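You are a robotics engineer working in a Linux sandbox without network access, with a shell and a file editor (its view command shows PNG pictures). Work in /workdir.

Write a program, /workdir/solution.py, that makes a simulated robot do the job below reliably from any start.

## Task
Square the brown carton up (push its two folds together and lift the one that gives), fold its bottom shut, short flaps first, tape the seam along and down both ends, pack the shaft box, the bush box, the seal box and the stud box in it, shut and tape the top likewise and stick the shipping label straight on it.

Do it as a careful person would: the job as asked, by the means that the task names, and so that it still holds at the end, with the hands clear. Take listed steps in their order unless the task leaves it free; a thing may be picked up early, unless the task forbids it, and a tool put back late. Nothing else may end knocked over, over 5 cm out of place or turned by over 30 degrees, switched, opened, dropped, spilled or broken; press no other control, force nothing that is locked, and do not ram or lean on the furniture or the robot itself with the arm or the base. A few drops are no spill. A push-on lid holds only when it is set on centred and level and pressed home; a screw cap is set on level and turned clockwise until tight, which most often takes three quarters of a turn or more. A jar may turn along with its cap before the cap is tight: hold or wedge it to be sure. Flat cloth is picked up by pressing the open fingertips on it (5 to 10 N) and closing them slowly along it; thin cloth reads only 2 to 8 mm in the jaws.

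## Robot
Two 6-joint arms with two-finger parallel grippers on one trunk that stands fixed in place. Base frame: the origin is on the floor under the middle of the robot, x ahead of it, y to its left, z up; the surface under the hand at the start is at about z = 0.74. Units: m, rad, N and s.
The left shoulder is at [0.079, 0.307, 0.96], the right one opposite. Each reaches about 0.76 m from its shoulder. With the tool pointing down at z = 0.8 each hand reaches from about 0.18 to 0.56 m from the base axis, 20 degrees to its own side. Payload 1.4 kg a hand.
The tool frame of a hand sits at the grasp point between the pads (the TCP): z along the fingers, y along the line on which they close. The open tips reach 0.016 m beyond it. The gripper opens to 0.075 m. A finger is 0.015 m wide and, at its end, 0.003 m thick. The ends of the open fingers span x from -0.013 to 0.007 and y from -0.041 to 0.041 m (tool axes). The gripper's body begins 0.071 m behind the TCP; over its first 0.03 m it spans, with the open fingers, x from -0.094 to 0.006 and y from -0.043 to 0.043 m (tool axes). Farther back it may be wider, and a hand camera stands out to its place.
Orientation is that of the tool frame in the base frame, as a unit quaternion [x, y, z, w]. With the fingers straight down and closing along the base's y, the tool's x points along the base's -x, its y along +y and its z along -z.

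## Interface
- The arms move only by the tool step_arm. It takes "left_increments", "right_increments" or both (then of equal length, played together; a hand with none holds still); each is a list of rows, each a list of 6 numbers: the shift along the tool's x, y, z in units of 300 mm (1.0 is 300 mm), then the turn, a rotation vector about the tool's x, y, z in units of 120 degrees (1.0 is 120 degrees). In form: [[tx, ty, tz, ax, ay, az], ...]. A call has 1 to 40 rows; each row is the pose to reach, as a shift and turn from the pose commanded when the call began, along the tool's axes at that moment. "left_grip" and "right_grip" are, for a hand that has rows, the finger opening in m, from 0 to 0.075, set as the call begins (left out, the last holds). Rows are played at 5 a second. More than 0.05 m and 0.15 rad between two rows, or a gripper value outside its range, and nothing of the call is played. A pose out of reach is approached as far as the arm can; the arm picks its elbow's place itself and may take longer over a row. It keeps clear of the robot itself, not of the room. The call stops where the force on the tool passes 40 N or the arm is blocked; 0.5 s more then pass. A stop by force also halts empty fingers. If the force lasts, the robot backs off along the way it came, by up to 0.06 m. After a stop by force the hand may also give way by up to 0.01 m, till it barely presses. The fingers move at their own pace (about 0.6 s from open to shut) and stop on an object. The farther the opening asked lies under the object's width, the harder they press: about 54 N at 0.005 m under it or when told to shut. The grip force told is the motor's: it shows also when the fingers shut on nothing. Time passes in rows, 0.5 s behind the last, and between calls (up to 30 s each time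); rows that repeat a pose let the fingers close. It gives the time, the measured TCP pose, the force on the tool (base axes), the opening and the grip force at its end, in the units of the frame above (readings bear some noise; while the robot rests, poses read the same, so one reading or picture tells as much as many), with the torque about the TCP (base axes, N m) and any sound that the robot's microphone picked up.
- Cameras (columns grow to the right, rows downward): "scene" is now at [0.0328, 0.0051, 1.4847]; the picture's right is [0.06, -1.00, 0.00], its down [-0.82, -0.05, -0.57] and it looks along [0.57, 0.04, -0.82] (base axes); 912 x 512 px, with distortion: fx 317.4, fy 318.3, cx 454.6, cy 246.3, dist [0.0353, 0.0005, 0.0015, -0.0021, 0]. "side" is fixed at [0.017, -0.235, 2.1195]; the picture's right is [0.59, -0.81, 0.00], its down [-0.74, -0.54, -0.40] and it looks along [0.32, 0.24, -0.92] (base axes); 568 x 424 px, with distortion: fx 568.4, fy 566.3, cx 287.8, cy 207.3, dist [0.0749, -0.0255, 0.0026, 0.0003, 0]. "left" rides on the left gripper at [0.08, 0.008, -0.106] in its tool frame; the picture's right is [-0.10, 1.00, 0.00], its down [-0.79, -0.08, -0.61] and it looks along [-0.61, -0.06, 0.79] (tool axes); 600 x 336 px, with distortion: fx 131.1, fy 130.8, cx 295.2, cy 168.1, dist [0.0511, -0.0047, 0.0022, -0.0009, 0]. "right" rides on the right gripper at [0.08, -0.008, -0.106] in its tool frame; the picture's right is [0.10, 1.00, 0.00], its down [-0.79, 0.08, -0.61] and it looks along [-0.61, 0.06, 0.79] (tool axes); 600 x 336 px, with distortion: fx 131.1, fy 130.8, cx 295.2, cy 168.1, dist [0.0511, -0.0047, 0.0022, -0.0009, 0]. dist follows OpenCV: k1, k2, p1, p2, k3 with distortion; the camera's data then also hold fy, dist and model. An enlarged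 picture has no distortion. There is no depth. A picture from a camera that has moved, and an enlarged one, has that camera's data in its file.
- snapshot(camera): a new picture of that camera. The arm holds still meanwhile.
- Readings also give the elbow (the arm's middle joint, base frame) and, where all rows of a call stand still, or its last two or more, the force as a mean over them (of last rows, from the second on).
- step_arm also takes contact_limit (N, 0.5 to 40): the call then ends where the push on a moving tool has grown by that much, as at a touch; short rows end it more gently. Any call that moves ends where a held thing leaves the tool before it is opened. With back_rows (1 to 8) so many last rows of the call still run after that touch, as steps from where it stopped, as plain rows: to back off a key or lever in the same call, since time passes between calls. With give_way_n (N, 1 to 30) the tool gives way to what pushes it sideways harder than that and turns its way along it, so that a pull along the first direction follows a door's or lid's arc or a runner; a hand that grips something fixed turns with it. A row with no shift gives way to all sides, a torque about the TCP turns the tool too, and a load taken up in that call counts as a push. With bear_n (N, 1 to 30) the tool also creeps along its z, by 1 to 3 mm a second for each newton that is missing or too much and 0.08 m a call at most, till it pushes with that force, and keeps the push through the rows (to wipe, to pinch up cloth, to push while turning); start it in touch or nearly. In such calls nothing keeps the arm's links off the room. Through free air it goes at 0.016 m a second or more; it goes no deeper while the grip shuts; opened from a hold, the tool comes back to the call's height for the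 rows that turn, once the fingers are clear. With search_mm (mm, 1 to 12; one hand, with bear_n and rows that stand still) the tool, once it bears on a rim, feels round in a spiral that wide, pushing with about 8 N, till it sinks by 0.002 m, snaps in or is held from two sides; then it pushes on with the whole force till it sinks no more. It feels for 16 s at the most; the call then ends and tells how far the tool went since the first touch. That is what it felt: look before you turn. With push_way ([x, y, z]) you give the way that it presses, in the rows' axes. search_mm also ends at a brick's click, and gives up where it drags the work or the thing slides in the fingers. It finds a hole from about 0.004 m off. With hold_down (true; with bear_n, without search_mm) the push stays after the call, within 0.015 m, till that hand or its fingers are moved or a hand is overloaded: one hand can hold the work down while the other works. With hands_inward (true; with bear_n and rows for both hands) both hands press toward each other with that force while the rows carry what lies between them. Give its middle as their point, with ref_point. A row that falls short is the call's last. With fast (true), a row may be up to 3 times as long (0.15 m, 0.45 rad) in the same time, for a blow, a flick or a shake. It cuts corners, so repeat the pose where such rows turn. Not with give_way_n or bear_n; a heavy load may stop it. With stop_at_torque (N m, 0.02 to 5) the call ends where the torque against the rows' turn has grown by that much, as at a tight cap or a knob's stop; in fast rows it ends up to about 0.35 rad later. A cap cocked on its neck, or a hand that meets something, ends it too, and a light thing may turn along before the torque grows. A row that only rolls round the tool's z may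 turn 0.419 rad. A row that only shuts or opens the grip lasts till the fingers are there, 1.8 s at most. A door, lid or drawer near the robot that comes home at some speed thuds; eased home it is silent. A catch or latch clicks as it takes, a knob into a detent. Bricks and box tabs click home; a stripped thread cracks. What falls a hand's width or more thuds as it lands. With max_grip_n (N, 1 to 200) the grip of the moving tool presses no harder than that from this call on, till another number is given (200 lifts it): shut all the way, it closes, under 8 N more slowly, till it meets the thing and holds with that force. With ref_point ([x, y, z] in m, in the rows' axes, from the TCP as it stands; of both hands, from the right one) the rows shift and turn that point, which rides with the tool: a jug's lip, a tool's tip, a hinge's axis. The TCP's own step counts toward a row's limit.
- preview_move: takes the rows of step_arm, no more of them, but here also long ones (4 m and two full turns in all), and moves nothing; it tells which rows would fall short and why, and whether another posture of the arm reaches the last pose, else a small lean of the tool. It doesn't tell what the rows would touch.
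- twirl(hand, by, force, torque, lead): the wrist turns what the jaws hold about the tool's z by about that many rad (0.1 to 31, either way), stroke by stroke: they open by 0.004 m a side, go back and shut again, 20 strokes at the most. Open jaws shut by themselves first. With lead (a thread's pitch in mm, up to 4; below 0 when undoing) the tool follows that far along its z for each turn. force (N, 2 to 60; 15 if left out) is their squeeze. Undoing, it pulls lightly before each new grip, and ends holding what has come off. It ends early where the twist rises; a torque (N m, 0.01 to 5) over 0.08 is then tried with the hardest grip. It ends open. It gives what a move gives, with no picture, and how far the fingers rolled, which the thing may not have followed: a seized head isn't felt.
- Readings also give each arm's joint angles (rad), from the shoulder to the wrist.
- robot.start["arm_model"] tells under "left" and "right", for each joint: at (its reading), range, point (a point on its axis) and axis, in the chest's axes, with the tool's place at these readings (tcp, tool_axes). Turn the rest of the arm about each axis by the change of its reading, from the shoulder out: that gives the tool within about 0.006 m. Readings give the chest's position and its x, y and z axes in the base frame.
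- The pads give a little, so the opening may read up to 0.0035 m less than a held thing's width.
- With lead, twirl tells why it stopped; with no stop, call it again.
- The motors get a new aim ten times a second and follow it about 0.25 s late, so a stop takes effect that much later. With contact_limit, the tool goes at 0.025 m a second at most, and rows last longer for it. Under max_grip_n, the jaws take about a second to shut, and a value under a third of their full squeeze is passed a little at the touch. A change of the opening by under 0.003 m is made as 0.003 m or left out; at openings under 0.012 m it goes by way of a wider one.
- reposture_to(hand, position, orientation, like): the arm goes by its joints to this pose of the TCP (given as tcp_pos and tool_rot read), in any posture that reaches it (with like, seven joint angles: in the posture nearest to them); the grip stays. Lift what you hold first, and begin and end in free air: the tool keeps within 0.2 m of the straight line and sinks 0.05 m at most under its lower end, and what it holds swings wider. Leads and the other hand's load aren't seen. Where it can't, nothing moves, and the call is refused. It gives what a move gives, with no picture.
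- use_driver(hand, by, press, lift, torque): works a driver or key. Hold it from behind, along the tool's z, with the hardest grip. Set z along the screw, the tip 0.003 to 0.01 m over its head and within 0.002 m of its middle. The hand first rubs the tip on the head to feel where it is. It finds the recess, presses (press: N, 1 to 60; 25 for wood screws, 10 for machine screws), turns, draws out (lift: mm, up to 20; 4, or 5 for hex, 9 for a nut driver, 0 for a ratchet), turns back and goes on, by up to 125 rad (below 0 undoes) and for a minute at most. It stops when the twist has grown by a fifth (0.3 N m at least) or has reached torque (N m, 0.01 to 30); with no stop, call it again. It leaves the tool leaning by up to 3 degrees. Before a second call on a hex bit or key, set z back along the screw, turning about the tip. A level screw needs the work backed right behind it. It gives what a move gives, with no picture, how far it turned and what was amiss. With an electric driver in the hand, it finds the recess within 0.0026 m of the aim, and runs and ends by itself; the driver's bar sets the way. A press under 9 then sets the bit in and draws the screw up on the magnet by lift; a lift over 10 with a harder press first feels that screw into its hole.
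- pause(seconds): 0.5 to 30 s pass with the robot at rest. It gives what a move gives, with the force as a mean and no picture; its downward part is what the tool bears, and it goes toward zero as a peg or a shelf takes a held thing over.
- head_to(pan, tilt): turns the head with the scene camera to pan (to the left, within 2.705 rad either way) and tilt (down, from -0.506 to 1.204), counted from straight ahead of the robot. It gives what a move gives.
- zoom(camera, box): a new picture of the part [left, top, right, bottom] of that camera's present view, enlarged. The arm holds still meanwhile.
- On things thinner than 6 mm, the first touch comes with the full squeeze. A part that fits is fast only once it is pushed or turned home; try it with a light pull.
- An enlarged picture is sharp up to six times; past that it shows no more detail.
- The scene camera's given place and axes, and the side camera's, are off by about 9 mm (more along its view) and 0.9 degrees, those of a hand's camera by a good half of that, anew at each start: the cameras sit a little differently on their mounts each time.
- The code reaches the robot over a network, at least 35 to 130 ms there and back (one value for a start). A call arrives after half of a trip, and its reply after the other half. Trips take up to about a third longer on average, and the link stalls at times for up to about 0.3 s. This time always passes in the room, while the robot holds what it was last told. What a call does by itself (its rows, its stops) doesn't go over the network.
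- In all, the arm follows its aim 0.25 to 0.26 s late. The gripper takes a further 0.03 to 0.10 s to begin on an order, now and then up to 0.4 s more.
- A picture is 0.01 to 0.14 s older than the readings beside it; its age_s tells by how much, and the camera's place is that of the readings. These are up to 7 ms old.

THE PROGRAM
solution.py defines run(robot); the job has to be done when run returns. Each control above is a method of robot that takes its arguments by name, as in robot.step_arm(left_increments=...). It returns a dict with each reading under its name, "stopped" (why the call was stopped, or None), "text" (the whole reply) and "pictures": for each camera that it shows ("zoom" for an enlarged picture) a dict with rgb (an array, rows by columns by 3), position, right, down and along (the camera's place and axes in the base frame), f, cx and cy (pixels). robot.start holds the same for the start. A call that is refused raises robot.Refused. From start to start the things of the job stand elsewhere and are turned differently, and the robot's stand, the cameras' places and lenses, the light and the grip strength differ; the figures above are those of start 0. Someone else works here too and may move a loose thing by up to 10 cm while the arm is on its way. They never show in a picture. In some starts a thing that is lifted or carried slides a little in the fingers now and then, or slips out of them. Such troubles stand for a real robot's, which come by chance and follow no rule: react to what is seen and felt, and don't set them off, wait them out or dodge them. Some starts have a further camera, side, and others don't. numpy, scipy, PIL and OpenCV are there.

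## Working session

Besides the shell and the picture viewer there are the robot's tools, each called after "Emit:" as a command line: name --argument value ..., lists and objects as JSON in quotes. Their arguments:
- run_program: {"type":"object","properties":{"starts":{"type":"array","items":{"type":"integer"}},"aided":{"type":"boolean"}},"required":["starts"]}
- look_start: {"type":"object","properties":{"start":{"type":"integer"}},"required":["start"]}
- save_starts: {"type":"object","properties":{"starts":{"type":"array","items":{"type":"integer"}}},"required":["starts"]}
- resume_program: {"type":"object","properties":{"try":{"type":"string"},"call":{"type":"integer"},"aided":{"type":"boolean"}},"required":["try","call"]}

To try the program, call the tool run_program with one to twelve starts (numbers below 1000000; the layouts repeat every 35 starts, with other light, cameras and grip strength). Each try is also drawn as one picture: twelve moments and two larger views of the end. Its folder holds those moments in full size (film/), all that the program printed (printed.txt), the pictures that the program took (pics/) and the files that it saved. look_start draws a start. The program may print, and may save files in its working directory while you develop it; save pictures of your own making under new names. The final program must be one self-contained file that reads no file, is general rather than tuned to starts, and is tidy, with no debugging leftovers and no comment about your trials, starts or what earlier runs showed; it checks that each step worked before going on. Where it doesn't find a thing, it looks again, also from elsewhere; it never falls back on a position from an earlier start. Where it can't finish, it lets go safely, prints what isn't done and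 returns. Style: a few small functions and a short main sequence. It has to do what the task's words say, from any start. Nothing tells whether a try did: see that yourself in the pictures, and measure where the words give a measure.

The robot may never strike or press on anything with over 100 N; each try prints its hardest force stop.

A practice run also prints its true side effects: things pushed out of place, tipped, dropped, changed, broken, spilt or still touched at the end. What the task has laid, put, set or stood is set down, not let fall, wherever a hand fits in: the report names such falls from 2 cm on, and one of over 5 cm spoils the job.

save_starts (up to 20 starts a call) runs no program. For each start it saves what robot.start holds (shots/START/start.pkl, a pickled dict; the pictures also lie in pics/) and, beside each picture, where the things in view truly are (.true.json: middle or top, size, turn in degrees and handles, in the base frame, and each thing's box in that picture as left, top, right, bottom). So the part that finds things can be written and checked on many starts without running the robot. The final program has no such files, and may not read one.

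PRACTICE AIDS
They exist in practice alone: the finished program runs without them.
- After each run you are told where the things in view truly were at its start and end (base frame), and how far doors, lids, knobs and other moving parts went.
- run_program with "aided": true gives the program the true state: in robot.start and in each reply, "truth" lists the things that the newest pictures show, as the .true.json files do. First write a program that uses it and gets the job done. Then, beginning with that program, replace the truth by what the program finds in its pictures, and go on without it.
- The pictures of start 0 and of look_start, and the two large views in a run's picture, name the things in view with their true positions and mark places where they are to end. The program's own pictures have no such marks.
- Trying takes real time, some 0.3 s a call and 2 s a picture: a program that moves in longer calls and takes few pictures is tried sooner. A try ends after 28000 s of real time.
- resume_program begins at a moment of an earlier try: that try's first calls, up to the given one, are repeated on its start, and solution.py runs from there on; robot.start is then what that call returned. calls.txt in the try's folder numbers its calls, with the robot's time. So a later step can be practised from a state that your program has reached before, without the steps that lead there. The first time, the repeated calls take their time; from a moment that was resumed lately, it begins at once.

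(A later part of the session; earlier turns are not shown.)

```bash
cd /workdir && sed -n 791,1130p src/e_job.py
```

```text
def work_space(rig):
    """The blocks that the carton will sweep and the balls of the left hand, as far as they come near the table."""
    F, S, A, B, T = (rig.places[name] for name in ('carton', 'squaring', 'station', 'bench', 'bottom taping'))
    blocks = [flat_room(between(F, S, s)) for s in (0, 0.5, 1)]
    blocks += [block(between(C, T, s), [-0.115, -0.15, 0], [0.115, 0.15, 0.2]) for s in (0, 0.5, 1) for C in (A, B)]
    blocks += [block(S, [-0.145, 0, 0], [0.145, 0.19, 0.2]), block(A, [-0.16, -0.15, 0], [0.16, 0.15, 0.2]),
               block(B, [0, -0.3, 0], [0.45, 0.17, 0.2])]
    poses = [at_fold(S, 'left', LEFT_FOLD + out * Y, lean) for out in (0, 0.03) for lean in (45, 62)]
    for number, start in ((1, S), (2, A), (3, A)):
        roll = turn_plan(rig, number, start, A, tuple(BOXES))[1].get('left', -60)
        poses += [clamp(C, 'left', p, a + roll, out) for C, p, a in quarter_turn(number, start, A) for out in (0, 0.03)]
    balls = arm_balls('left', np.array([joints('left', T) for T in poses]), hand_balls(0.04)).reshape(-1, 4) + [0, 0, 0, 0.018]
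    return blocks, balls[balls[:, 2] - balls[:, 3] < TABLE + 0.05]


def stands_clear(name, place, space):
    return clearance(balls_of(name, place)[None], *space)[0]


def box_grasps(rig, name, place, leans=(0, 15, -15, 30, 45), along=0.0, least=0.003):
    """Those of the grasps with these leans that the arm can make at this place of the box, the best first."""
    grasps = [pose(R=turn(Z, flip)) @ box_grasp(name, 0, lean, along) for lean in leans for flip in (0, 180)]
    opening = min(0.075, BOXES[name][1] + 0.03)
    rated = [(rig.rate('left', [moved(place @ G, up * Z) for up in (0.005, 0.065)], (name,), opening), G) for G in grasps]
    return [G for spare, G in sorted(rated, key=lambda pair: -min(pair[0], 0.008)) if spare > least]


def packing_grasps(rig, name, place, least=0.003):
    return box_grasps(rig, name, place, PACKING[name][2:3], PACKING[name][3], least)


def is_free(rig, name, place, room):
    balls = balls_of(name, moved(place, 0.005 * Z))
    return on_table(rig, balls) > min(0.02, on_table(rig, balls_of(name, rig.places[name]))) and clearance(balls[None], rig.obstacles((name, 'table')))[0] > room


def carry_box(rig, name, space):
    """Takes a box to the nearest free place outside the space, if possible lying so that it can be packed from there."""
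    B = rig.places[name]
    grasps = box_grasps(rig, name, B)
    places = spots(np.arange(0.2, 0.66, 0.025), np.arange(0.25, 0.74, 0.025), (0, -30, 30, -60, -90)) if grasps else []
    places = sorted((T for T in places if stands_clear(name, T, space) > 0.004), key=lambda T: gap(T, B)[0])
    for ready in (True, False):
        for place in places:
            if is_free(rig, name, place, 0.022) and (not ready or packing_grasps(rig, name, place, 0.007)):
                for G in grasps:
                    P = place @ pose(R=turn(Z, 180 * (G[0, 0] > 0)))
                    if rig.rate('left', [moved(P @ G, up * Z) for up in (0.005, 0.065)], (name,), 0.075) > 0.004:
                        if pick(rig, 'left', name, G, BOXES[name][1], 15):
                            set_down(rig, 'left', P)
                        return True
    return False


def slide_box(rig, name, place, T):
    """Slides a box to the place with the fingertips, whose pose is T, on its top."""
    end = place @ np.linalg.inv(rig.places[name]) @ T
    rig.travel('left', moved(T, 0.025 * Z), 0)
    rig.track({'left': moved(T, 0.012 * Z)}, cap=3, tries=2)
    rig.lead['left'] = np.zeros(6)
    rig.move({'left': [T, pushing('left', T, -6 * Z)]}, 0.01)
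    log('slide', (tip_of(end) - tip_of(T)), tip_of(T), T[:3, 2])
    for share in (0.2, 0.45, 0.7, 1, 1):
        rig.track({'left': rig.level('left', between(T, end, share))}, cap=5, step=0.012, push={'left': 2 * unit(tip_of(end) - tip_of(T)) - 6 * Z})
    rig.shift(left=0.05 * Z)


def pull_box(rig, name, space):
    """Slides a box that the jaws cannot take to where they can, or else out of the space."""
    B = rig.places[name]
    away = unit((B[:3, 3] - shoulder('left')) * [1, 1, 0])
    azimuth = np.degrees(np.arctan2(away[1], away[0]))
    edge = (0.013 - np.array(BOXES[name]) / 2) * np.clip(2 * away @ B[:3, :3], -1, 1)
    touches = [tip(put(B, share * edge + BOXES[name][2] * Z) + 0.005 * away * (roll == 0), aim(azimuth + skew, lean, roll=roll))
               for share in (0, 0.5, 1) for roll in (0, 90, -90) for skew in (0, -25, 25) for lean in (15, 25, 31, 37, 0, -12)]
    T = best(touches, lambda T: min(0.008, rig.rate('left', [moved(T, up * Z) for up in (0.005, 0.025)], (name,))), -1)
    places = [moved(B, -distance * turn(Z, way) @ away) for distance in (0.04, 0.07, 0.1, 0.14) for way in (0, -25, 25, -50, 50, -75, 75, -100, 100, -140, 140, 180)]
    places = [P for P in places if rig.rate('left', moved(T, 0.01 * Z), (name,)) > -0.004 and all(is_free(rig, name, between(B, P, s), 0.012 * s - 0.004) for s in (0.3, 0.6, 1))
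              and rig.rate('left', moved(P @ np.linalg.inv(B) @ T, 0.01 * Z), (name,)) > 0.004]
    for serves in (lambda P: stands_clear(name, P, space) > 0.01 and packing_grasps(rig, name, P, 0.008),
                   lambda P: box_grasps(rig, name, P, least=0.008) and not box_grasps(rig, name, B),
                   lambda P: stands_clear(name, P, space) > 0.015 > stands_clear(name, B, space)):
        place = next(filter(serves, places), None)
        if place is not None:
            slide_box(rig, name, place, T)
            return True
    return False


def shift_box(rig, name, space):
    """Moves a box out of the space and within reach, or else a neighbour that hinders this; False if nothing can be moved."""
    if carry_box(rig, name, space) or pull_box(rig, name, space):
        return True
    for side in (0.1, 0.19):
        zone = [block(flat(*rig.places[name][:2, 3], 0), [-0.19, -0.1, 0], [0.1, side, 0.1])]
        neighbours = [other for other in BOXES if other != name and other in rig.blocks and stands_clear(other, rig.places[other], (zone, None)) < 0]
        if any(way(rig, other, (space[0] + zone, space[1])) for way in (carry_box, pull_box) for other in neighbours):
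            return True
    return False


def clear_boxes(rig, zone, space):
    """Moves the boxes that stand in the zone to outside the space, but for those that cannot be moved yet."""
    for _ in range(10):
        names = [name for name in BOXES if stands_clear(name, find(rig, name), zone) < -0.004]
        names.sort(key=lambda name: (not box_grasps(rig, name, rig.places[name]), -BOXES[name][2]))
        if not any(persist(rig, lambda: shift_box(rig, name, space)) for name in names):
            return log('left in the way', [(name, stands_clear(name, rig.places[name], zone)) for name in names])
    raise Trouble('the boxes could not be moved out of the way')


def place_flat(rig):
    """Slides the flat carton to where it can be squared, and moves the boxes out of the way."""
    goal = rig.places['squaring'] @ pose(-RUN_UP)
    least = min(0.004, rate_squaring(rig, rig.places['squaring'], rig.places['station']) - 0.001)
    for tries in range(4):
        C, space = find_tube(rig)[0], work_space(rig)
        if gap(C, goal)[0] < 0.025 + 0.005 * tries and rate_squaring(rig, C @ pose(RUN_UP), rig.places['station']) > least - 0.003 * tries ** 2:
            clear_boxes(rig, space, space)
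            return find_tube(rig)[0]
        clear_boxes(rig, (space[0][:3], None), space)
        drag(rig, C, goal, {'left': [[0, 0.04, 0.01]], 'right': [[0, -0.2, 0.01]]}, [[0, 0.04, 0], [0, -0.2, 0]], 1.5, 0.45 + 0.1 * tries)
        rig.retire('right')
    raise Trouble('the flat carton could not be slid into place')


# For each box: its place across and along the carton, the hand's lean and where along the box it grips.
PACKING = {'shaft box': (0.035, -0.062, 32, -0.004), 'bush box': (-0.036, -0.074, 32, -0.012),
           'seal box': (0.035, 0.022, -8, 0.006), 'stud box': (-0.036, 0.012, -5, 0.014)}


def take_box(rig, name):
    for _ in range(6):
        grasps = packing_grasps(rig, name, find(rig, name))
        if grasps and pick(rig, 'left', name, grasps[0], BOXES[name][1], 15):
            return
        if not grasps and not shift_box(rig, name, ([block(rig.places['carton'], [-0.11, -0.3, 0], [0.11, 0.16, 0.2])], None)):
            break
    raise Trouble(f'the {name} could not be taken')


def inside(C, name, x, y, z, side, pitch=0):
    """The left hand that holds a box at this place in the carton, tilted across and along it."""
    return C @ pose([x, y, z], turn(Y, -side) @ turn(X, -pitch) @ turn(Z, -90)) @ box_grasp(name, 0, *PACKING[name][2:])


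def lower_box(rig, C, name):
    """Lowers the box into the carton, tilted as far as the arm's reach asks for, and leaves it there."""
    across, along, lean, _ = PACKING[name]
    above, pitch = (along + 0.01, 0) if lean > 0 else (along - 0.01, 20)

    def tilted(x, y, z, pitch=0):
        return best([inside(C, name, x, y, z, side, pitch) for side in (0, 8, 15, 22)], lambda T: min(0.2, margin('left', T)), -0.1)

    way = [tilted(0, above, 0.215, pitch), tilted(0, above, 0.14, pitch / 2), tilted(across / 3, above, 0.075), tilted(across, above, 0.045)]
    rig.travel('left', way[0], step=0.03)
    try:
        rig.track({'left': way + [tilted(across, along, 0.018)]}, cap=6)
        rig.move({'left': moved(rig.told['left'], -0.013 * Z)}, 0.006)
        release(rig, 'left', C @ flat(across, along, -90, 0.007), 0.012)
    except Slipped as slip:
        print(slip)
    height = rig.at('left')[2, 3]
    rig.insist({'left': [T for T in (tilted(across, along, 0.05), way[2], way[1]) if T[2, 3] > height] + way[:1]}, 0.025)


def pack(rig, name):
    """Puts a box into the carton; if it is then not seen in there, it is looked for on the table."""
    rig.retire('right')
    for _ in range(3):
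        C = on_bench(rig, 'top')
        persist(rig, lambda: (take_box(rig, name), lower_box(rig, C, name)))
        rig.blocks.pop(name, None)
        if is_packed(rig, C, name):
            return
    raise Trouble(f'the {name} is not in the carton')


# ---------------------------------------------------------------- the label

def label_grasp(pitch, skew, roll, along=-0.042, up=0.0):
    """The jaws above and below the label's free end, in the label's frame."""
    return tip([along, 0, up], turn(Y, pitch) @ turn(Z, skew) @ aim(0, 90, roll=roll))


def under_label(pitch, skew, roll):
    """The open jaws with the lower fingertip under the label's free end."""
    p = np.radians(pitch)
    return label_grasp(pitch, skew, roll, -0.042 + 0.02 * np.sin(p), 0.02 * np.cos(p) - 0.015 * np.tan(p) - 0.006)


def label_places(C):
    return [C @ flat(side * 0.045, 0, way, CREASE['top'] + 0.0035) for side in (-1, 1) for way in (90, -90)]


def label_plan(rig, places, least):
    """Cost, pitch, skew and roll for taking the label, and its place, the pitch and the left hand's aim for sticking it."""
    plans = []
    for skew in range(-45, 46, 15):
        for roll in (90, -90):
            def reaches(pitch):
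                T = rig.places['label'] @ under_label(pitch, skew, roll)
                return rig.rate('right', [T, backed(T, 0.035), moved(T, 0.06 * Z)], ('feeder',), 0.04) > 0.005

            pitch = next(filter(reaches, range(10, 56, 5)), None)
            for P in places if pitch else ():
                for slope in (30, 40):
                    T = P @ label_grasp(slope, skew, roll, up=0.008)
                    if rig.rate('right', [T, moved(T, 0.07 * Z), moved(T, -0.04 * P[:3, 0])], ('carton',), 0.01) > least:
                        right = arm_balls('right', joints('right', T), hand_balls(0))[0]
                        for R in (aim(azimuth, lean) for azimuth in (-40, -70, -10) for lean in (25, 45)):
                            presses = [tip(put(P, [x, 0, 0.02]), R) for x in (0.045, 0.01, -0.045)]
                            balls = arm_balls('left', np.array([joints('left', press) for press in presses[:2]]), hand_balls(0))
                            if rig.rate('left', presses, ('carton',)) > least and clearance(balls, [], right).min() > 0.015:
                                plans.append((max(pitch, 20) + 0.2 * abs(skew) + 0.3 * slope, pitch, skew, roll, P, slope, R))
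                                break
    plans.sort(key=lambda plan: plan[0])
    return next((plan for plan in plans if rig.allows('right', backed(rig.places['label'] @ under_label(*plan[1:4]), 0.04))), None)


def place_finished(rig):
    """Slides the finished carton to where the label can be put on and the gun be turned round on it."""
    def serves(C, least):
        apart = clearance(balls_of('gun', rig.places['gun home'])[None], [block(C, *SHAPES['top shut'][0])])[0]
        return (min(standing_room(rig, C, 0.1), apart - 0.02) > least and turning_place(rig, C, CREASE['top'] + 0.003, lean)[0] > least
                and label_plan(rig, label_places(C), least))

    lean = home_lean(rig, ('carton',))
    goals = [C for yaw in (25, 0, 90) for C in islice((C for C in spots((0.44, 0.48, 0.41), (0.05, 0.09, 0.13), [yaw]) if serves(C, 0.011)), 1)]
    goal = best(goals, lambda C: 200 - label_plan(rig, label_places(C), 0.011)[0])
    slide_shut(rig, 'top', goal, lambda C, tries: near(C, goal, 0.03 + 0.005 * tries, 10 + 2 * tries) and serves(C, 0.005 - 0.002 * tries))


def take_label(rig, pitch, skew, roll):
    F = find_label(rig)
    T = F @ under_label(pitch, skew, roll)
    feeder = rig.blocks['feeder']
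    rig.blocks['feeder'] = [block(F, [-0.03, -0.06, -0.075], [0.085, 0.06, 0])]
    rig.travel('right', backed(T, 0.04), 0.04)
    rig.track({'right': [backed(T, 0.03), T]}, cap=3, step=0.008)
    p = np.radians(pitch)
    T = moved(rig.told['right'], 0.015 * np.tan(p) * Z)
    rig.move({'right': T}, 0.008)
    rig.move({'right': moved(T, -0.02 * np.sin(p) * F[:3, 0])}, 0.005, grip={'right': 0}, wait=5, max_grip_n=30)
    rig.move({'right': moved(rig.told['right'], 0.1 * Z)}, 0.012)
    rig.blocks['feeder'] = feeder


def press_label(rig, P, R, places):
    """Presses the label on with the left fingertip, spot by spot; the fingertip stays on the last."""
    rows = []
    for x in places:
        T = tip(put(P, [x, 0, 0]), R)
        rows += [moved(T, 0.015 * Z), T, pushing('left', T, -6 * Z), pushing('left', T, -6.1 * Z), T, moved(T, 0.015 * Z)]
    rig.move({'left': rows[:-2]}, 0.012)


def stick_label(rig):
    place_finished(rig)
    places = label_places(rig.places['carton'])
    plan = label_plan(rig, places, 0.008) or label_plan(rig, places, -0.002)
    if not plan:
        raise Trouble('the label cannot be brought to the carton')
    cost, pitch, skew, roll, P, slope, R = plan
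    log('label plan', cost, pitch, skew, roll, P[:3, 3], yaw_of(P), slope)
    take_label(rig, pitch, skew, roll)
    aimed = P
    rig.load['right'] = np.array([[0, 0, 0.04, 0.035]])
    rig.travel('right', P @ label_grasp(slope, skew, roll, up=0.09), step=0.025)
    rig.load['right'] = NOTHING
    for _ in range(4):
        rig.track({'right': [aimed @ label_grasp(slope, skew, roll, up=up) for up in (0.05, 0.012)]}, cap=3, step=0.01)
        lies = find_laid_label(rig, P)
        log('label lies', lies[:2, 3] - P[:2, 3], wrap(yaw_of(lies) - yaw_of(P)))
        if gap(lies, P)[0] < 0.005 and gap(lies, P)[1] < 0.025:
            break
        aimed = P @ np.linalg.inv(lies) @ aimed
        rig.move({'right': moved(rig.told['right'], 0.04 * Z)})
    rig.travel('left', tip(put(P, [0.045, 0, 0.03]), R), 0)
    press_label(rig, lies, R, (0.045, 0.025, 0.008))
    rig.grip('right', 0.012)
    rig.move({'right': [moved(rig.told['right'], 0.004 * Z - 0.04 * P[:3, 0]), moved(rig.told['right'], 0.05 * Z - 0.06 * P[:3, 0])]}, 0.008)
    rig.retire('right')
    rig.shift(left=0.015 * Z)
    press_label(rig, lies, R, (-0.012, -0.03, -0.047))
    rig.shift(left=0.05 * Z)
    rig.retire('left')
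    lies = find_laid_label(rig, P)
    log('label ends', lies[:2, 3] - P[:2, 3], wrap(yaw_of(lies) - yaw_of(P)))
    if not near(lies, P, 0.03, 8):
        raise Trouble('the label sits askew')


STEPS = (
    ('looking over the table', survey),
    ('readying the tape gun', ready_gun),
    ('clearing the table', lambda rig: (choose_places(rig), place_flat(rig))),
    ('squaring the carton', square_up),
    ('turning it bottom up', lambda rig: turn_over(rig, 1, 'lying', 'bottom open')),
    ('folding the short bottom flaps', lambda rig: fold_short_flaps(rig, 'bottom')),
    ('folding the long bottom flaps', lambda rig: fold_long_flaps(rig, 'bottom')),
    ('taping the bottom', lambda rig: tape(rig, 'bottom')),
    ('turning it upright', upend),
    *((f'packing the {name}', lambda rig, name=name: pack(rig, name)) for name in BOXES),
    ('folding the short top flaps', lambda rig: fold_short_flaps(rig, 'top')),
    ('folding the long top flaps', lambda rig: fold_long_flaps(rig, 'top')),
    ('taping the top', lambda rig: tape(rig, 'top')),
    ('sticking the label on', stick_label),
    ('putting the tape gun back', return_gun),
)


def let_go(rig):
    """Sets down what a hand still holds where it was taken from, and takes the hands aside."""
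    try:
        for hand, name in list(rig.holds.items()):
            set_down(rig, hand, rig.places[name])
        rig.withdraw()
    except (Trouble, rig.robot.Refused) as trouble:
        print(f'The hands could not be taken clear: {trouble}.')


def run(robot):
    rig = Rig(robot)
    for number, (_, step) in enumerate(STEPS):
        try:
            step(rig)
        except (Trouble, robot.Refused) as trouble:
            print(f'Gave up: {trouble}. Not done: ' + ', '.join(name for name, _ in STEPS[number:]) + '.')
            return let_go(rig)
    print('The carton is packed, taped and labelled.')
```

```bash
cd /workdir && sed -n 1,330p src/d_see.py
```

```text
# ---------------------------------------------------------------- seeing

# Colours by brightness (against the wood), red over green and green over blue (against grey), all as logarithms.
COLOURS = {
    'grey': lambda bright, red, yellow: np.hypot(red - 0.03, yellow - 0.03) < 0.19,
    'white': lambda bright, red, yellow: (np.hypot(red - 0.03, yellow - 0.03) < 0.19) & (bright > 0.15),
    'black': lambda bright, red, yellow: (bright < -0.75) & (yellow < 0.45) & (red < 0.35),
    'brown': lambda bright, red, yellow: (abs(red - 0.26) < 0.15) & (abs(yellow - 0.43) < 0.22),
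    'orange': lambda bright, red, yellow: (red > 0.32) & (yellow > 1.5 * red + 0.03),
    'red': lambda bright, red, yellow: red > yellow + 0.25,
    'blue': lambda bright, red, yellow: yellow < -0.2,
    'green': lambda bright, red, yellow: (red < -0.15) & (yellow > 0.24),
    'yellow': lambda bright, red, yellow: (red < 0.32) & (yellow > 0.75)}
PLATE = np.array([0.156, 0.409, 0.89])   # the front left corner of the plate that carries the arms


class View:
    """A picture with its camera; grey is how a grey thing looks in it."""

    def __init__(self, picture, error=np.eye(4), grey=(0, 0, 0)):
        self.eye = pose(picture['position'], np.column_stack([picture[k] for k in ('right', 'down', 'along')])) @ error
        self.focus = np.array([picture['f'], picture.get('fy', picture['f'])])
        self.middle = np.array([picture['cx'], picture['cy']])
        self.lens = np.array(picture.get('dist', np.zeros(5)), float)
        light = np.log(cv2.GaussianBlur(np.float32(picture['rgb']), (0, 0), 1.1) + 2)
        self.tones = np.dstack([light.mean(2), -np.diff(light)]) - np.float32(grey)
        self.size = np.array(light.shape[1::-1])
        brown = self.shows('brown')
        self.tones[..., 0] -= np.percentile(self.tones[brown, 0], 65) if brown.sum() > 500 else np.median(self.tones[..., 0])
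        self.hidden = np.zeros_like(brown)

    def shows(self, colour):
        return COLOURS[colour](*np.moveaxis(self.tones, -1, 0))

    def pinkness(self):
        """Above zero on card, below it on wood."""
        return 1.5 * self.tones[..., 1] - self.tones[..., 2] + 0.08

    def pixels(self, points):
        d = (np.asarray(points, float) - self.eye[:3, 3]) @ self.eye[:3, :3]
        x, y = (np.clip(d[..., k] / np.maximum(d[..., 2], 0.02), -3, 3) for k in (0, 1))
        k1, k2, p1, p2, k3 = self.lens
        r = x * x + y * y
        s = 1 + r * (k1 + r * (k2 + r * k3))
        bent = np.stack([x * s + 2 * p1 * x * y + p2 * (r + 2 * x * x), y * s + p1 * (r + 2 * y * y) + 2 * p2 * x * y], -1)
        return self.middle + self.focus * bent

    def sample(self, image, pixels):
        uv = np.float32(pixels).reshape(-1, pixels.shape[-2], 2)
        values = cv2.remap(np.float32(image), uv, None, cv2.INTER_LINEAR, borderMode=cv2.BORDER_REPLICATE)
        return values.reshape(pixels.shape[:-1] + image.shape[2:])

    def contains(self, pixels):
        return ((pixels > 0) & (pixels < self.size - 1)).all(-1)

    def plan(self, mask, z, step=0.004):
        """A mask of the picture laid on a level plane, and where each of its cells lies."""
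        points = np.stack(np.meshgrid(np.arange(0.1, 1.05, step), np.arange(-0.85, 0.85, step), z, indexing='ij'), -1)[:, :, 0]
        pixels = self.pixels(points)
        return (self.sample(mask, pixels) > 0.5) & self.contains(pixels), points

    def cover(self, faces, shrink=1):
        """The pixels that these four-sided faces fill, in a picture that many times smaller."""
        mask = np.zeros(-(-self.size[::-1] // shrink), np.uint8)
        for corners in np.int32(np.round(16 * self.pixels(faces) / shrink)):
            cv2.fillConvexPoly(mask, corners, 1, shift=4)
        return mask.view(bool)

    def shade(self, balls):
        """The pixels that these balls fill."""
        mask = np.zeros(self.size[::-1], np.uint8)
        depths = (balls[:, :3] - self.eye[:3, 3]) @ self.eye[:3, 2]
        for centre, radius in zip(self.pixels(balls[:, :3]), self.focus[0] * (balls[:, 3] + 0.018) / np.maximum(depths, 0.05)):
            cv2.circle(mask, tuple(map(int, centre)), int(radius), 1, -1)
        return mask.view(bool)


def look(rig, point=None, radius=None):
    """A new head picture, enlarged round the point if one is given."""
    if point is None:
        rig.wide = rig.call('snapshot', camera='scene')['pictures']['scene']
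        return head_view(rig, rig.wide)
    wide = View(rig.wide, rig.mount)
    half = min(wide.size[1] / 2, wide.focus[1] * radius / np.linalg.norm(point - wide.eye[:3, 3])) * wide.size / wide.size[1]
    middle = np.clip(wide.pixels(point), half, wide.size - half)
    box = [int(round(v)) for v in (*(middle - half), *(middle + half))]
    return head_view(rig, rig.call('zoom', camera='scene', box=box)['pictures']['zoom'])


def head_view(rig, picture):
    """A picture of the head camera, with what the robot and its loads hide in it."""
    view = View(picture, rig.mount, rig.grey)
    view.hidden = view.cover(face(PLATE * [1, -1, 1] + 0.004 * X, -0.15 * X, 2 * PLATE[1] * Y)[None])
    for hand in HANDS:
        balls = arm_balls(hand, joints(hand, rig.at(hand)), rig.riding(hand))[0]
        dull = view.shows('grey') | view.shows('black')
        view.hidden |= dull & (view.shade(np.vstack([balls[:10], np.r_[shoulder(hand), 0.07]])) | view.shade(balls[10:]) & ~view.shows('white'))
        if len(rig.load[hand]):
            view.hidden |= view.shade(balls[-len(rig.load[hand]):]) & ~view.shows('brown')
    view.hidden = ndimage.binary_dilation(view.hidden, iterations=2)
    return view


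def hand_view(rig, hand):
    """A new picture of a hand's camera, whose colour cast is told by the wood and the card in it."""
    picture = rig.call('snapshot', camera=hand)['pictures'][hand]
    view = View(picture)
    view = View(picture, grey=(np.median(view.tones[view.shows('brown')], 0) - [0, 0.27, 0.48]) * [0, 1, 1] if view.shows('brown').any() else 0 * Z)
    view.hidden = (view.shows('grey') | view.shows('black')) & ~view.shows('white')
    return view


def patches(mask, least=1):
    """The connected parts of a mask, the largest first."""
    labels, _ = ndimage.label(mask)
    sizes = np.bincount(labels.ravel())
    return [labels == i for i in np.argsort(-sizes) if i and sizes[i] >= least]


# ---------------------------------------------------------------- fitting shapes to pictures

def face(corner, a, b):
    return np.add(corner, [0 * a, a, a + b, b])


def cuboid(low, high):
    a, b, c = np.diag(np.subtract(high, low))
    return np.array([face(low + c, a, b), face(low, a, c), face(low, b, c), face(low + b, a, c), face(low + a, b, c)])


def disc(centre, radius):
    rim = np.array([centre + radius * turn(Z, a) @ X for a in range(0, 361, 30)])
    return np.array([[centre, *rim[k:k + 3]] for k in range(0, 12, 2)])


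def placed(shape, values):
    """The faces of a shape; the values are its x, y and yaw, and then those that bend it."""
    return put(flat(*values[:3]), shape(*values[3:]))


def climb(score, values, steps, rounds=4):
    """The values with the highest score near these, and that score."""
    values = np.array(values, float)
    top = score(values)
    moves = [sign * move for move in np.diag(steps) if move.any() for sign in (1, -1)]
    for scale in 0.5 ** np.arange(rounds):
        for _ in range(10):
            before = top
            for move in moves:
                trial = score(values + scale * move)
                if trial > top:
                    top, values = trial, values + scale * move
            if top == before:
                break
    return top, values


def fit_outline(view, signs, shape, starts, steps):
    """Lays a shape over the pixels that speak for it (signs above 0) and off those that speak against it."""
    small = cv2.blur(signs, (2, 2))[::2, ::2]

    def score(values):
        return small[view.cover(placed(shape, values), 2)].sum()

    starts = sorted(starts, key=score, reverse=True)[:6]
    rough = max((climb(score, values, steps, 3) for values in starts), key=lambda pair: pair[0])[1]
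    return climb(score, rough, np.divide(steps, 4), 3)[1]


def agreement(view, signs, faces):
    """How well the picture bears out these faces (1 at best), and the share of them that it shows."""
    inside = view.cover(faces)
    rim = ndimage.binary_dilation(inside, iterations=12) & ~ndimage.binary_dilation(inside, iterations=3)
    known = abs(signs[inside]).sum() + 1
    spilt = np.maximum(signs[rim], 0).sum() / (abs(signs[rim]).sum() + 1)
    shown = view.contains(view.pixels(faces)).mean() * (1 - view.hidden[inside].sum() / (inside.sum() + 1))
    return signs[inside].sum() / known - spilt, shown


def edge_pieces(faces, count=6):
    """The sides of the faces, each cut into pieces, as pairs of points."""
    shares = (np.arange(count)[:, None] + [0.1, 0.9]) / count
    return (faces[:, :, None, None] + shares[..., None] * (np.roll(faces, -1, 1) - faces)[:, :, None, None]).reshape(-1, 2, 3)


def in_sight(view, pieces, faces):
    """Which pieces of edge neither the faces nor the arms hide."""
    eye, points = view.eye[:3, 3], pieces.reshape(-1, 3)
    frames = np.stack([faces[:, 1] - faces[:, 0], faces[:, 3] - faces[:, 0]], -1)
    inverses = np.linalg.inv(np.concatenate([frames, unit_rows(np.cross(frames[..., 0], frames[..., 1]))[..., None]], -1))
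    start = np.einsum('fij,fj->fi', inverses, eye - faces[:, 0])[:, None]
    way = np.einsum('fij,nj->fni', inverses, points - eye)
    share = -start[..., 2] / (way[..., 2] + 1e-12)
    met = (start + share[..., None] * way)[..., :2]
    behind = ((share < 0.997) & (abs(met - 0.5) < 0.5).all(-1)).any(0).reshape(-1, 2).any(1)
    pixels = view.pixels(pieces)
    covered = view.sample(cv2.dilate(np.uint8(view.hidden), np.ones((13, 13))), pixels).any(1)
    return ~behind & ~covered & view.contains(pixels).all(1)


def unit_rows(vectors):
    return vectors / (np.linalg.norm(vectors, axis=-1, keepdims=True) + 1e-12)


def contrasts(view, pixels, reach):
    """For pieces of edge: their normals, and how sharp an edge lies at each whole pixel within reach beside them."""
    normals = unit_rows((pixels[:, 1] - pixels[:, 0]) @ [[0, 1], [-1, 0]])
    along = np.linspace(pixels[:, 0], pixels[:, 1], 12, axis=1)
    across = np.arange(-reach - 1, reach + 2)[:, None, None] * normals[:, None, None]
    profiles = view.sample(view.tones, along[:, None] + across).mean(2) * [1, 2, 2]
    return normals, np.linalg.norm(profiles[:, 2:] - profiles[:, :-2], axis=-1)


def edge_marks(view, faces, weights=1):
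    """The weighted lengths of the pieces of edge that should show of these faces, and how sharp each of them is."""
    pieces = edge_pieces(faces)
    weights = in_sight(view, pieces, faces) * weights
    pixels = view.pixels(pieces[weights > 0])
    sharp = contrasts(view, pixels, 2)[1].max(1) if len(pixels) else np.zeros(0)
    return weights[weights > 0] * np.linalg.norm(pixels[:, 1] - pixels[:, 0], axis=1), sharp


def sharpness(view, faces, weights=1):
    lengths, sharp = edge_marks(view, faces, weights)
    return lengths @ (sharp / (sharp + 0.2) - 0.3)


def fit_edges(view, shape, values, spread, reach=22):
    """Moves a shape, by about this spread, so that most of its edges come to lie on sharp ones in the picture."""
    faces = placed(shape, values)
    seen = in_sight(view, edge_pieces(faces), faces)
    if seen.sum() < 6:
        return values
    pixels = view.pixels(edge_pieces(faces)[seen])
    normals, sharp = contrasts(view, pixels, reach)
    marks = sharp / (sharp + 0.12) * np.linalg.norm(pixels[:, 1] - pixels[:, 0], axis=1)[:, None] / 40
    slopes = np.array([((view.pixels(edge_pieces(placed(shape, values + move))[seen]) - pixels).mean(1) * normals).sum(1) for move in np.diag(spread)])
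    chance, kept = np.random.default_rng(0), np.zeros((1, len(values)))
    for width in np.geomspace(1.2, 0.04, 12):
        guesses = chance.choice(kept, 600) + chance.normal(0, width, (600, len(values))) * (chance.random((600, len(values))) < 0.6)
        offsets = np.clip(np.int32(guesses @ slopes + reach + 0.5), 0, 2 * reach)
        scores = ndimage.gaussian_filter1d(marks, 0.8 + 1.5 * width, axis=1)[np.arange(len(marks)), offsets].sum(1)
        kept = guesses[np.argsort(0.25 * (guesses ** 2).sum(1) - scores)[:20]]
    return values + kept.mean(0) * spread


Sighting = namedtuple('Sighting', 'quality place bends')
FAIR = 0.52   # the least quality at which a fit is believed


class Looks:
    """What a thing looks like: its shape, which may bend in these ways, and the signs that a picture gives of it."""

    def __init__(self, shape, signs, radius, bends=((),), steps=(), refine=None, good=0.72, period=180):
        self.shape, self.signs, self.radius, self.bends, self.refine = shape, signs, radius, bends, refine
        self.steps, self.good, self.period = np.r_[0.07 * radius, 0.07 * radius, 8, steps], good, period
        self.middle = shape(*bends[0]).mean((0, 1))

    def match(self, view, place, share=0.75, yaws=(0,)):
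        """The best fit near this place; it counts for nothing unless the picture shows that share of the thing."""
        view.eye[2, 3] += TABLE - place[2, 3]
        signs = np.float32(self.signs(view))
        turned = [place @ pose(self.middle, turn(Z, yaw)) @ pose(-self.middle) for yaw in yaws]
        values = fit_outline(view, signs, self.shape, [np.r_[T[:2, 3], yaw_of(T), bend] for T in turned for bend in self.bends], self.steps)
        if self.refine:
            values = self.refine(view, signs, self.shape, values)
        quality, shown = agreement(view, signs, placed(self.shape, values))
        if self.refine:
            lengths, sharp = edge_marks(view, placed(self.shape, values))
            quality = 0.3 * quality + 0.7 * lengths @ (sharp > 0.07) / (lengths.sum() + 1)
        log('   match', values, round(quality, 2), round(shown, 2), keep_match(self, view, values, quality, shown))
        return Sighting(quality * (shown > share), flat(*values[:3], place[2, 3]), values[3:])

    def check(self, rig, place, *options):
        return self.match(look(rig, put(place, self.middle), self.radius), place, *options)

    def likely_places(self, view, z):
        """The places at this height that look most like the thing, the best first."""
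        mask, points = view.plan(self.signs(view) > 0.5, z + self.middle[2])
        faces = self.shape(*self.bends[0]) - self.middle
        half, scores = int(np.linalg.norm(faces[..., :2], axis=-1).max() / 0.004) + 5, 0
        for yaw in range(0, self.period, 15):
            inside = np.zeros((2 * half + 1,) * 2, np.uint8)
            for corners in put(flat(0, 0, yaw), faces)[..., 1::-1]:
                cv2.fillConvexPoly(inside, np.int32(np.round(half + corners / 0.004)), 1)
            kernel = 2.0 * inside - cv2.dilate(inside, np.ones((7, 7)))
            scores = np.maximum(scores, cv2.filter2D(np.float32(mask), -1, kernel, borderType=cv2.BORDER_CONSTANT))
        least = max(6, 0.1 * scores.max())
        while scores.max() > least:
            point = points[np.unravel_index(scores.argmax(), scores.shape)]
            scores[np.linalg.norm(points - point, axis=-1) < 0.6 * self.radius] = 0
            yield point

    def sightings(self, rig, name, guess, z):
        """Looks where the thing should be, then again with the arms aside, then all over the table, then with the head turned."""
        if guess is not None:
            yield self.check(rig, guess)
            for hand in sorted(HANDS, key=lambda hand: gap(rig.at(hand), guess)[0]):
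                if rig.retire(hand):
                    yield self.check(rig, guess)
        others = [b for other in ('gun', 'leaflet') if other != name for b in rig.blocks.get(other, ())]
        about = pose(R=np.eye(3) if guess is None else guess[:3, :3]) @ pose(-self.middle)
        for pan in (0, 0.3, -0.3):
            view = turn_head(rig, pan)
            for height in sorted({z, z if guess is None else guess[2, 3]}, reverse=True):
                points = [p for p in self.likely_places(view, height) if clearance(np.r_[p, 0][None, None], others)[0] > 0.01]
                for point in points[:3]:
                    yield self.check(rig, moved(about, point), 0.5, range(10 - self.period // 2, self.period // 2, 20))

    def search(self, rig, name, guess=None, z=TABLE):
        """The thing's place and how it is bent; the more looks it takes, the less good the best of them need be."""
        found = Sighting(0, None, ())
        for count, sighting in enumerate(self.sightings(rig, name, guess, z)):
            found = max(found, sighting, key=lambda fit: fit.quality)
            if found.quality > max(FAIR, self.good - 0.05 * count):
                break
        if rig.head[0]:
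            turn_head(rig, 0)
        if found.quality < FAIR:
            raise Trouble(f'the {name} is not to be seen as it should be')
        return found.place, found.bends


def turn_head(rig, pan, tilt=1.05):
    if rig.head != (pan, tilt):
        rig.head = pan, tilt
        rig.call('head_to', pan=pan, tilt=tilt)
    return look(rig)
```

```bash
cd /workdir && sed -n 331,610p src/d_see.py
```

```text
# ---------------------------------------------------------------- finding the things

def signs_of(colour, against):
    """Pixels of the colour, and what they enclose, speak for a thing."""
    def signs(view):
        own = ndimage.binary_fill_holes(ndimage.binary_closing(view.shows(colour), iterations=2))
        return np.where(own, 1.0, -1.0 * np.any([view.shows(other) for other in against], 0)) * ~view.hidden

    return signs


def card_signs(view):
    return np.where(view.shows('brown'), np.clip(view.pinkness() / 0.025, -1, 1), -1.0 * view.shows('grey')) * ~view.hidden * (view.tones[..., 0] > -1.6)


def gun_shape():
    """Its red hub and handle."""
    return np.vstack([disc(np.array([0.037, 0.009, 0.053]), 0.038), cuboid(np.array([-0.15, -0.028, 0.016]), [-0.021, -0.007, 0.041])])


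def label_shape():
    return face([-0.057, -0.038, 0], 0.114 * X, 0.076 * Y)[None]


def tube_shape(near):
    """The carton on its long wall; its near end reaches so far."""
    def faces(shear):
        corner, depth, length = np.array([-near, -LENGTH, 0.003]), (near + DEPTH + FLAP) * X, 2 * LENGTH * Y
        side = 2 * WIDTH * turn(X, -shear) @ -Y + 0.004 * Z
        return np.array([face(corner, depth, length), face(corner + side, depth, length), face(corner, depth, side), face(corner + length, depth, side)])

    return faces


def skewed(degrees):
    return np.eye(3) + np.radians(degrees) * np.outer(X, Y)


def upright_shape(end):
    """The standing carton: its four flaps, then its four walls."""
    def faces(skew, *angles):
        flaps, walls = [], []
        for way, angle in zip((Y, -Y, X, -X), angles):
            along, inward = np.cross(Z, way), np.sin(np.radians(angle)) * -way + np.cos(np.radians(angle)) * Z
            half, foot = along * [WIDTH, LENGTH, 0], way * [WIDTH, LENGTH, 0]
            hinge = foot + (CREASE[end] - 0.0035 * abs(way[1])) * Z + 0.002 * np.cross(along, inward)
            flaps.append(face(hinge - half + 0.002 * along, 2 * half - 0.004 * along, FLAP * inward))
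            walls.append(face(foot + 0.0015 * (way - along) - half, 2 * half + 0.003 * along, CREASE[end] * Z))
        return np.array(flaps + walls) @ skewed(skew)

    return faces


def shut_shape(end):
    return lambda skew: cuboid(np.array([-WIDTH - 0.0015, -LENGTH - 0.0015, 0]), [WIDTH + 0.0015, LENGTH + 0.0015, CREASE[end] + 0.002]) @ skewed(skew)


def refine_walls(view, signs, shape, values, bends=(3,)):
    """Fits the edges from several beginnings, since shadows and the leaflet can lead the outline astray."""
    spread, given = np.r_[0.007, 0.007, 2.5, bends], values[3:]
    for _ in range(2):
        starts = [np.r_[values[:3] + move, given] for move in np.vstack([np.zeros(3), np.diag([0.016, 0.016, 7]), -np.diag([0.016, 0.016, 7])])]
        values = max((fit_edges(view, shape, start, spread) for start in starts), key=lambda fit: sharpness(view, placed(shape, fit)))
    return values


def refine_tube(view, signs, shape, values):
    """Tries other shears that leave the upper wall in place, since the outline tells little of the shear."""
    def sheared(shear):
        shift = 2 * WIDTH * (np.cos(np.radians(shear)) - np.cos(np.radians(values[3]))) * turn(Z, values[2]) @ Y
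        return fit_edges(view, shape, np.r_[values[:3] + shift, shear], spread)

    spread = np.array([0.006, 0.006, 2, 3.5])
    fits = map(sheared, {max(2, round(values[3]) + more) for more in range(-21, 29, 7)})
    return fit_edges(view, shape, max(fits, key=lambda fit: sharpness(view, placed(shape, fit)) - 100 * (fit[3] < -2)), spread)


def refine_upright(view, signs, shape, values):
    """Finds each flap's angle by where its edges show, the free one above all, and fits all edges."""
    def score(k, angle):
        faces = placed(shape, np.r_[values[:4 + k], angle, values[5 + k:]])
        weights = np.kron(np.eye(8)[k], np.repeat([0, 0.3, 1, 0.3], 6))
        return sharpness(view, faces, weights) + 0.12 * small[view.cover(faces, 2)].sum() - 0.05 * abs(angle - values[4 + k])

    small = cv2.blur(signs, (2, 2))[::2, ::2]
    values = refine_walls(view, signs, shape, values, (3, 0.1, 0.1, 4, 4))
    for _ in range(2):
        for k in (3, 2, 0, 1):
            values[4 + k] = max(np.arange(-12, 93 if k > 1 else 120, 3), key=lambda angle: score(k, angle))
        values = fit_edges(view, shape, values, np.array([0.005, 0.005, 2, 3, 4, 4, 4, 4]))
    return values


BOX_COLOURS = dict(zip(BOXES, ('blue', 'green', 'yellow', 'red')))
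LOOKS = {name: Looks(lambda name=name: cuboid(*np.array(SHAPES[name][0])), signs_of(colour, ('brown', 'orange', *BOX_COLOURS.values())), 0.13)
         for name, colour in BOX_COLOURS.items()}
LOOKS.update({
    'gun': Looks(gun_shape, signs_of('red', ('brown', 'orange', 'grey')), 0.18, period=360),
    'label': Looks(label_shape, signs_of('white', ('brown', 'orange', 'black')), 0.125),
    'tube': Looks(tube_shape(DEPTH + FLAP), card_signs, 0.27, [(2,), (25,), (55,), (90,)], [6], refine_tube, 0.66),
    'tipped': Looks(tube_shape(DEPTH + 0.004), card_signs, 0.25, [(90,)], [0], refine_walls)})
for end in CREASE:
    LOOKS[end] = Looks(upright_shape(end), card_signs, 0.25, [(0, 0, 0, 0, 0), (0, 95, 95, 0, 0), (0, 90, 90, 0, 40), (0, 90, 90, 53, 53)], [0] * 5, refine_upright, 0.62)
    LOOKS[end + ' shut'] = Looks(shut_shape(end), card_signs, 0.25, [(0,)], [0], refine_walls)


def plate_edges(view):
    """Pieces of the plate's edge that the retired arms leave in sight, and how sharp an edge, and the first one outward, is beside them."""
    front, side, z = PLATE
    corners = np.array([[-0.07, -side, z], [front, -side, z], [front, side, z], [-0.07, side, z]])
    pieces = edge_pieces(corners[None], 24)[:72]
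    pieces = pieces[view.contains(view.pixels(pieces) + [0, 6]).all(1) & (abs(pieces[:, :, 0] - 0.06) > 0.066).all(1)]
    normals, sharp = contrasts(view, view.pixels(pieces), 32)
    sharp = np.minimum(sharp, 0.25)
    return pieces.mean(1), normals, sharp, sharp - np.pad(np.maximum.accumulate(sharp, 1), ((0, 0), (4, 0)))[:, :-4]


def calibrate(rig, views):
    """Finds how the head camera sits on its mount, from the edges of the robot's own plate."""
    def mount(u):
        return pose(u[:3] * [0.006, 0.006, 0.011], Rotation.from_rotvec(0.009 * u[3:]).as_matrix())

    def offsets(u):
        return np.concatenate([((view.pixels(put(view.eye @ np.linalg.inv(mount(u)) @ np.linalg.inv(view.eye), points)) - view.pixels(points)) * normals).sum(1)
                               for view, (points, normals, _, _) in zip(views, edges)])

    edges = [plate_edges(view) for view in views]
    sharp, first = (np.vstack([edge[k] for edge in edges]) for k in (2, 3))
    slopes, places, u = np.array([offsets(step) for step in np.eye(6)]), np.arange(-32, 33), np.zeros(6)
    for blur in (3, 2, 1.3, 1):
        guesses = u + np.random.default_rng(0).normal(0, 0.15 * blur ** 2, (8000, 6))
        marks = ndimage.gaussian_filter1d(np.clip(first, 0, 0.08), blur, axis=1)
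        u = guesses[(marks[np.arange(len(marks)), np.clip(np.int32(np.round(guesses @ slopes)) + 32, 0, 64)].sum(1) - 0.01 * (guesses ** 2).sum(1)).argmax()]
    for reach in (3, 2):
        window = sharp * (abs(places - offsets(u)[:, None]) <= reach)
        peak = window ** 2 * (window > 0.6 * window.max(1, keepdims=True))
        found, weights = peak @ places / (peak.sum(1) + 1e-9), np.clip(window.max(1) / 0.05 - 0.3, 0, 1)
        u = least_squares(lambda v: np.r_[2 * np.arctan(1.5 * weights * (offsets(v) - found)), v], u).x
    log('mount', u, np.sort(abs(offsets(u) - found))[::8], keep_plate(edges, found, weights))
    rig.mount = mount(u)


def balance(rig):
    """Finds the head camera's colour cast from the grey plate and the flat carton, which is the pinkest of what is brown."""
    view = View(rig.wide)
    rig.grey = np.median(view.tones[view.cover(face([0.05, -0.15, PLATE[2]], 0.07 * X, 0.3 * Y)[None])], 0) * [0, 1, 1]
    view = View(rig.wide, grey=rig.grey)
    rig.grey[2] -= np.percentile(cv2.blur(view.pinkness(), (5, 5))[cv2.erode(np.uint8(view.shows('brown')), np.ones((7, 7))) > 0], 92) - 0.028


def find_table(rig, view):
    """The table's edges and the leaflet that stands on it."""
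    wood, points = view.plan(view.shows('brown'), TABLE)
    top = points[patches(ndimage.binary_opening(wood, iterations=2))[0]]
    edge = np.percentile(top[:, 0], 0.3) + 0.012
    right, left = np.percentile(top[top[:, 0] < edge + 0.4, 1], [0.2, 99.8])
    rig.table = block(pose(), [edge, right, -2], [edge + 0.7, left, 0])
    rig.blocks['table'] = [block(pose(), [edge - 0.02, right, 0.6], [1.2, left, TABLE])]
    pale = view.plan(view.shows('white') & ~view.hidden, TABLE)[0] & (points[..., 0] > edge + 0.35)
    pale = ndimage.binary_fill_holes(ndimage.binary_closing(pale, iterations=3))
    for sheet in patches(ndimage.binary_opening(pale, np.ones((3, 40))), 1000)[:1]:
        foot = np.percentile(points[sheet, 0], 1)
        low, high = np.percentile(points[sheet & (points[..., 0] < foot + 0.06), 1], [1, 99])
        rig.blocks['leaflet'] = [block(pose([foot - 0.005, 0, TABLE], turn(Y, 12)), [0, low - 0.01, 0], [0.12, high + 0.01, 0.29])]
        log('leaflet', round(foot, 3), round(low, 3), round(high, 3))
    log('table', round(edge, 3), round(right, 3), round(left, 3))


def find(rig, name):
    """Where the gun or a box lies."""
    return note(rig, name, LOOKS[name].search(rig, name, rig.places.get(name))[0])


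def has_moved(rig, hand, name):
    """Whether the camera of the hand that is about to take a thing misses it at a place where it had not missed it before."""
    place, before = rig.places[name], rig.missed.get(name)
    found = LOOKS[name].match(hand_view(rig, hand), place, 0.1)
    if found.quality > 0.4 and gap(found.place, place)[0] < 0.028 or before is not None and gap(before, place)[0] < 0.012:
        return False
    rig.missed[name] = place
    return True


def find_label(rig):
    """Where the label lies on its feeder; its free end is the one toward the robot."""
    F = rig.places['label'] = LOOKS['label'].search(rig, 'label', rig.places.get('label'), TABLE + 0.075)[0]
    note(rig, 'feeder', moved(F, 0.026 * F[:3, 0] - 0.075 * Z))
    return F


def find_tube(rig):
    """Where the carton lies on its long wall, and how far it is opened."""
    C, (shear,) = LOOKS['tube'].search(rig, 'carton', rig.places.get('carton'))
    return note_tube(rig, C, shear)


def find_carton(rig, shape):
    """Where the squared carton is, which must be in this shape; how its flaps stand is kept too."""
    C, bends = LOOKS[re.sub(' (open|ajar)', '', shape)].search(rig, 'carton', rig.places['carton'])
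    rig.flaps = dict(zip(('left', 'right', 'far', 'near'), bends[1:]))
    return note(rig, 'carton', C, shape)


def find_held_carton(rig, end):
    """Where the carton is while the left hand holds it shut; if too little of it shows, where it was last seen."""
    found = LOOKS[end + ' shut'].check(rig, rig.places['carton'], 0.3)
    return note(rig, 'carton', found.place if found.quality > 0.65 else rig.places['carton'], end + ' shut')


def find_roller(rig, guess):
    """Two ways across the line of sight to the middle of the gun's roller, and a point on that line; None if its black end is hidden."""
    R, view = (rig.at('right') @ np.linalg.inv(TAPING_GRASP))[:3, :3], look(rig, guess, 0.11)
    end = view.cover(put(pose(guess, R), np.vstack([disc(up * Z, 0.012) for up in (0.0245, 0.027)])))
    ring = ndimage.binary_dilation(end, iterations=9) & ~ndimage.binary_dilation(end, iterations=3)
    box = ndimage.find_objects(np.uint8(ring))[0]

    def share(mask, where):
        return cv2.matchTemplate(np.float32(mask), np.float32(where[box] / where.sum()), cv2.TM_CCORR)

    black = view.shows('black')
    scores = (share(black, end) - share(black, ring)) * (share(view.shows('brown') | view.shows('orange'), ring) > 0.3)
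    shifts = np.stack(np.meshgrid(np.arange(scores.shape[1]) - box[1].start, np.arange(scores.shape[0]) - box[0].start), -1)
    shifts = shifts / view.focus * ((guess - view.eye[:3, 3]) @ view.eye[:3, 2])
    scores = cv2.GaussianBlur(scores, (0, 0), 1.5) * (np.linalg.norm(shifts, axis=-1) < 0.032)
    point = guess + view.eye[:3, :2] @ shifts[np.unravel_index(scores.argmax(), scores.shape)]
    log('   roller', scores.max().round(2), ((point - guess) * 1000).round())
    return (axes(point - view.eye[:3, 3], Z).T[:2], point) if scores.max() > 0.62 else None


def taped_share(rig, C, end):
    """The share of the seam that is seen to be under tape."""
    view = look(rig, put(C, CREASE[end] * Z), 0.17)
    pixels = view.pixels(put(C, [[[x, y, CREASE[end] + 0.003] for x in (-0.004, 0.004)] for y in np.linspace(-0.11, 0.11, 40)]))
    return (view.sample(view.shows('orange'), pixels) > 0.5).all(1).sum() / ((view.sample(view.hidden, pixels) < 0.5).all(1).sum() + 0.1)


def is_packed(rig, C, name):
    """Whether the left hand's camera, or else the head's, sees the box inside the carton."""
    def sees(view):
        inner = view.cover(put(C, face([-0.075, -0.11, BOXES[name][2]], 0.15 * X, 0.22 * Y))[None])
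        inner &= view.cover(put(C, face([-WIDTH, -LENGTH, CREASE['top'] + FLAP], 2 * WIDTH * X, 2 * LENGTH * Y))[None])
        return (inner & view.shows(BOX_COLOURS[name])).sum() > 25

    return sees(hand_view(rig, 'left')) or sees(look(rig, put(C, 0.05 * Z), 0.2))


def find_laid_label(rig, P):
    """Where the label lies on the carton, about at the place P."""
    found = LOOKS['label'].check(rig, P, 0.4)
    if found.quality < 0.4:
        raise Trouble('the label is not on the carton')
    return found.place


def survey(rig):
    """Takes the arms aside and finds everything."""
    rig.blocks['table'] = [block(pose(), [0.15, -1, 0.6], [1.2, 1, TABLE + 0.08])]
    rig.retire()
    turn_head(rig, 0, 1.2)
    steep = rig.wide
    turn_head(rig, 0)
    balance(rig)
    calibrate(rig, [head_view(rig, steep), head_view(rig, rig.wide)])
    find_table(rig, head_view(rig, rig.wide))
    find_tube(rig)
    find_label(rig)
    for name in ('gun', *BOXES):
        find(rig, name)
    rig.places['gun home'] = rig.places['gun']
```

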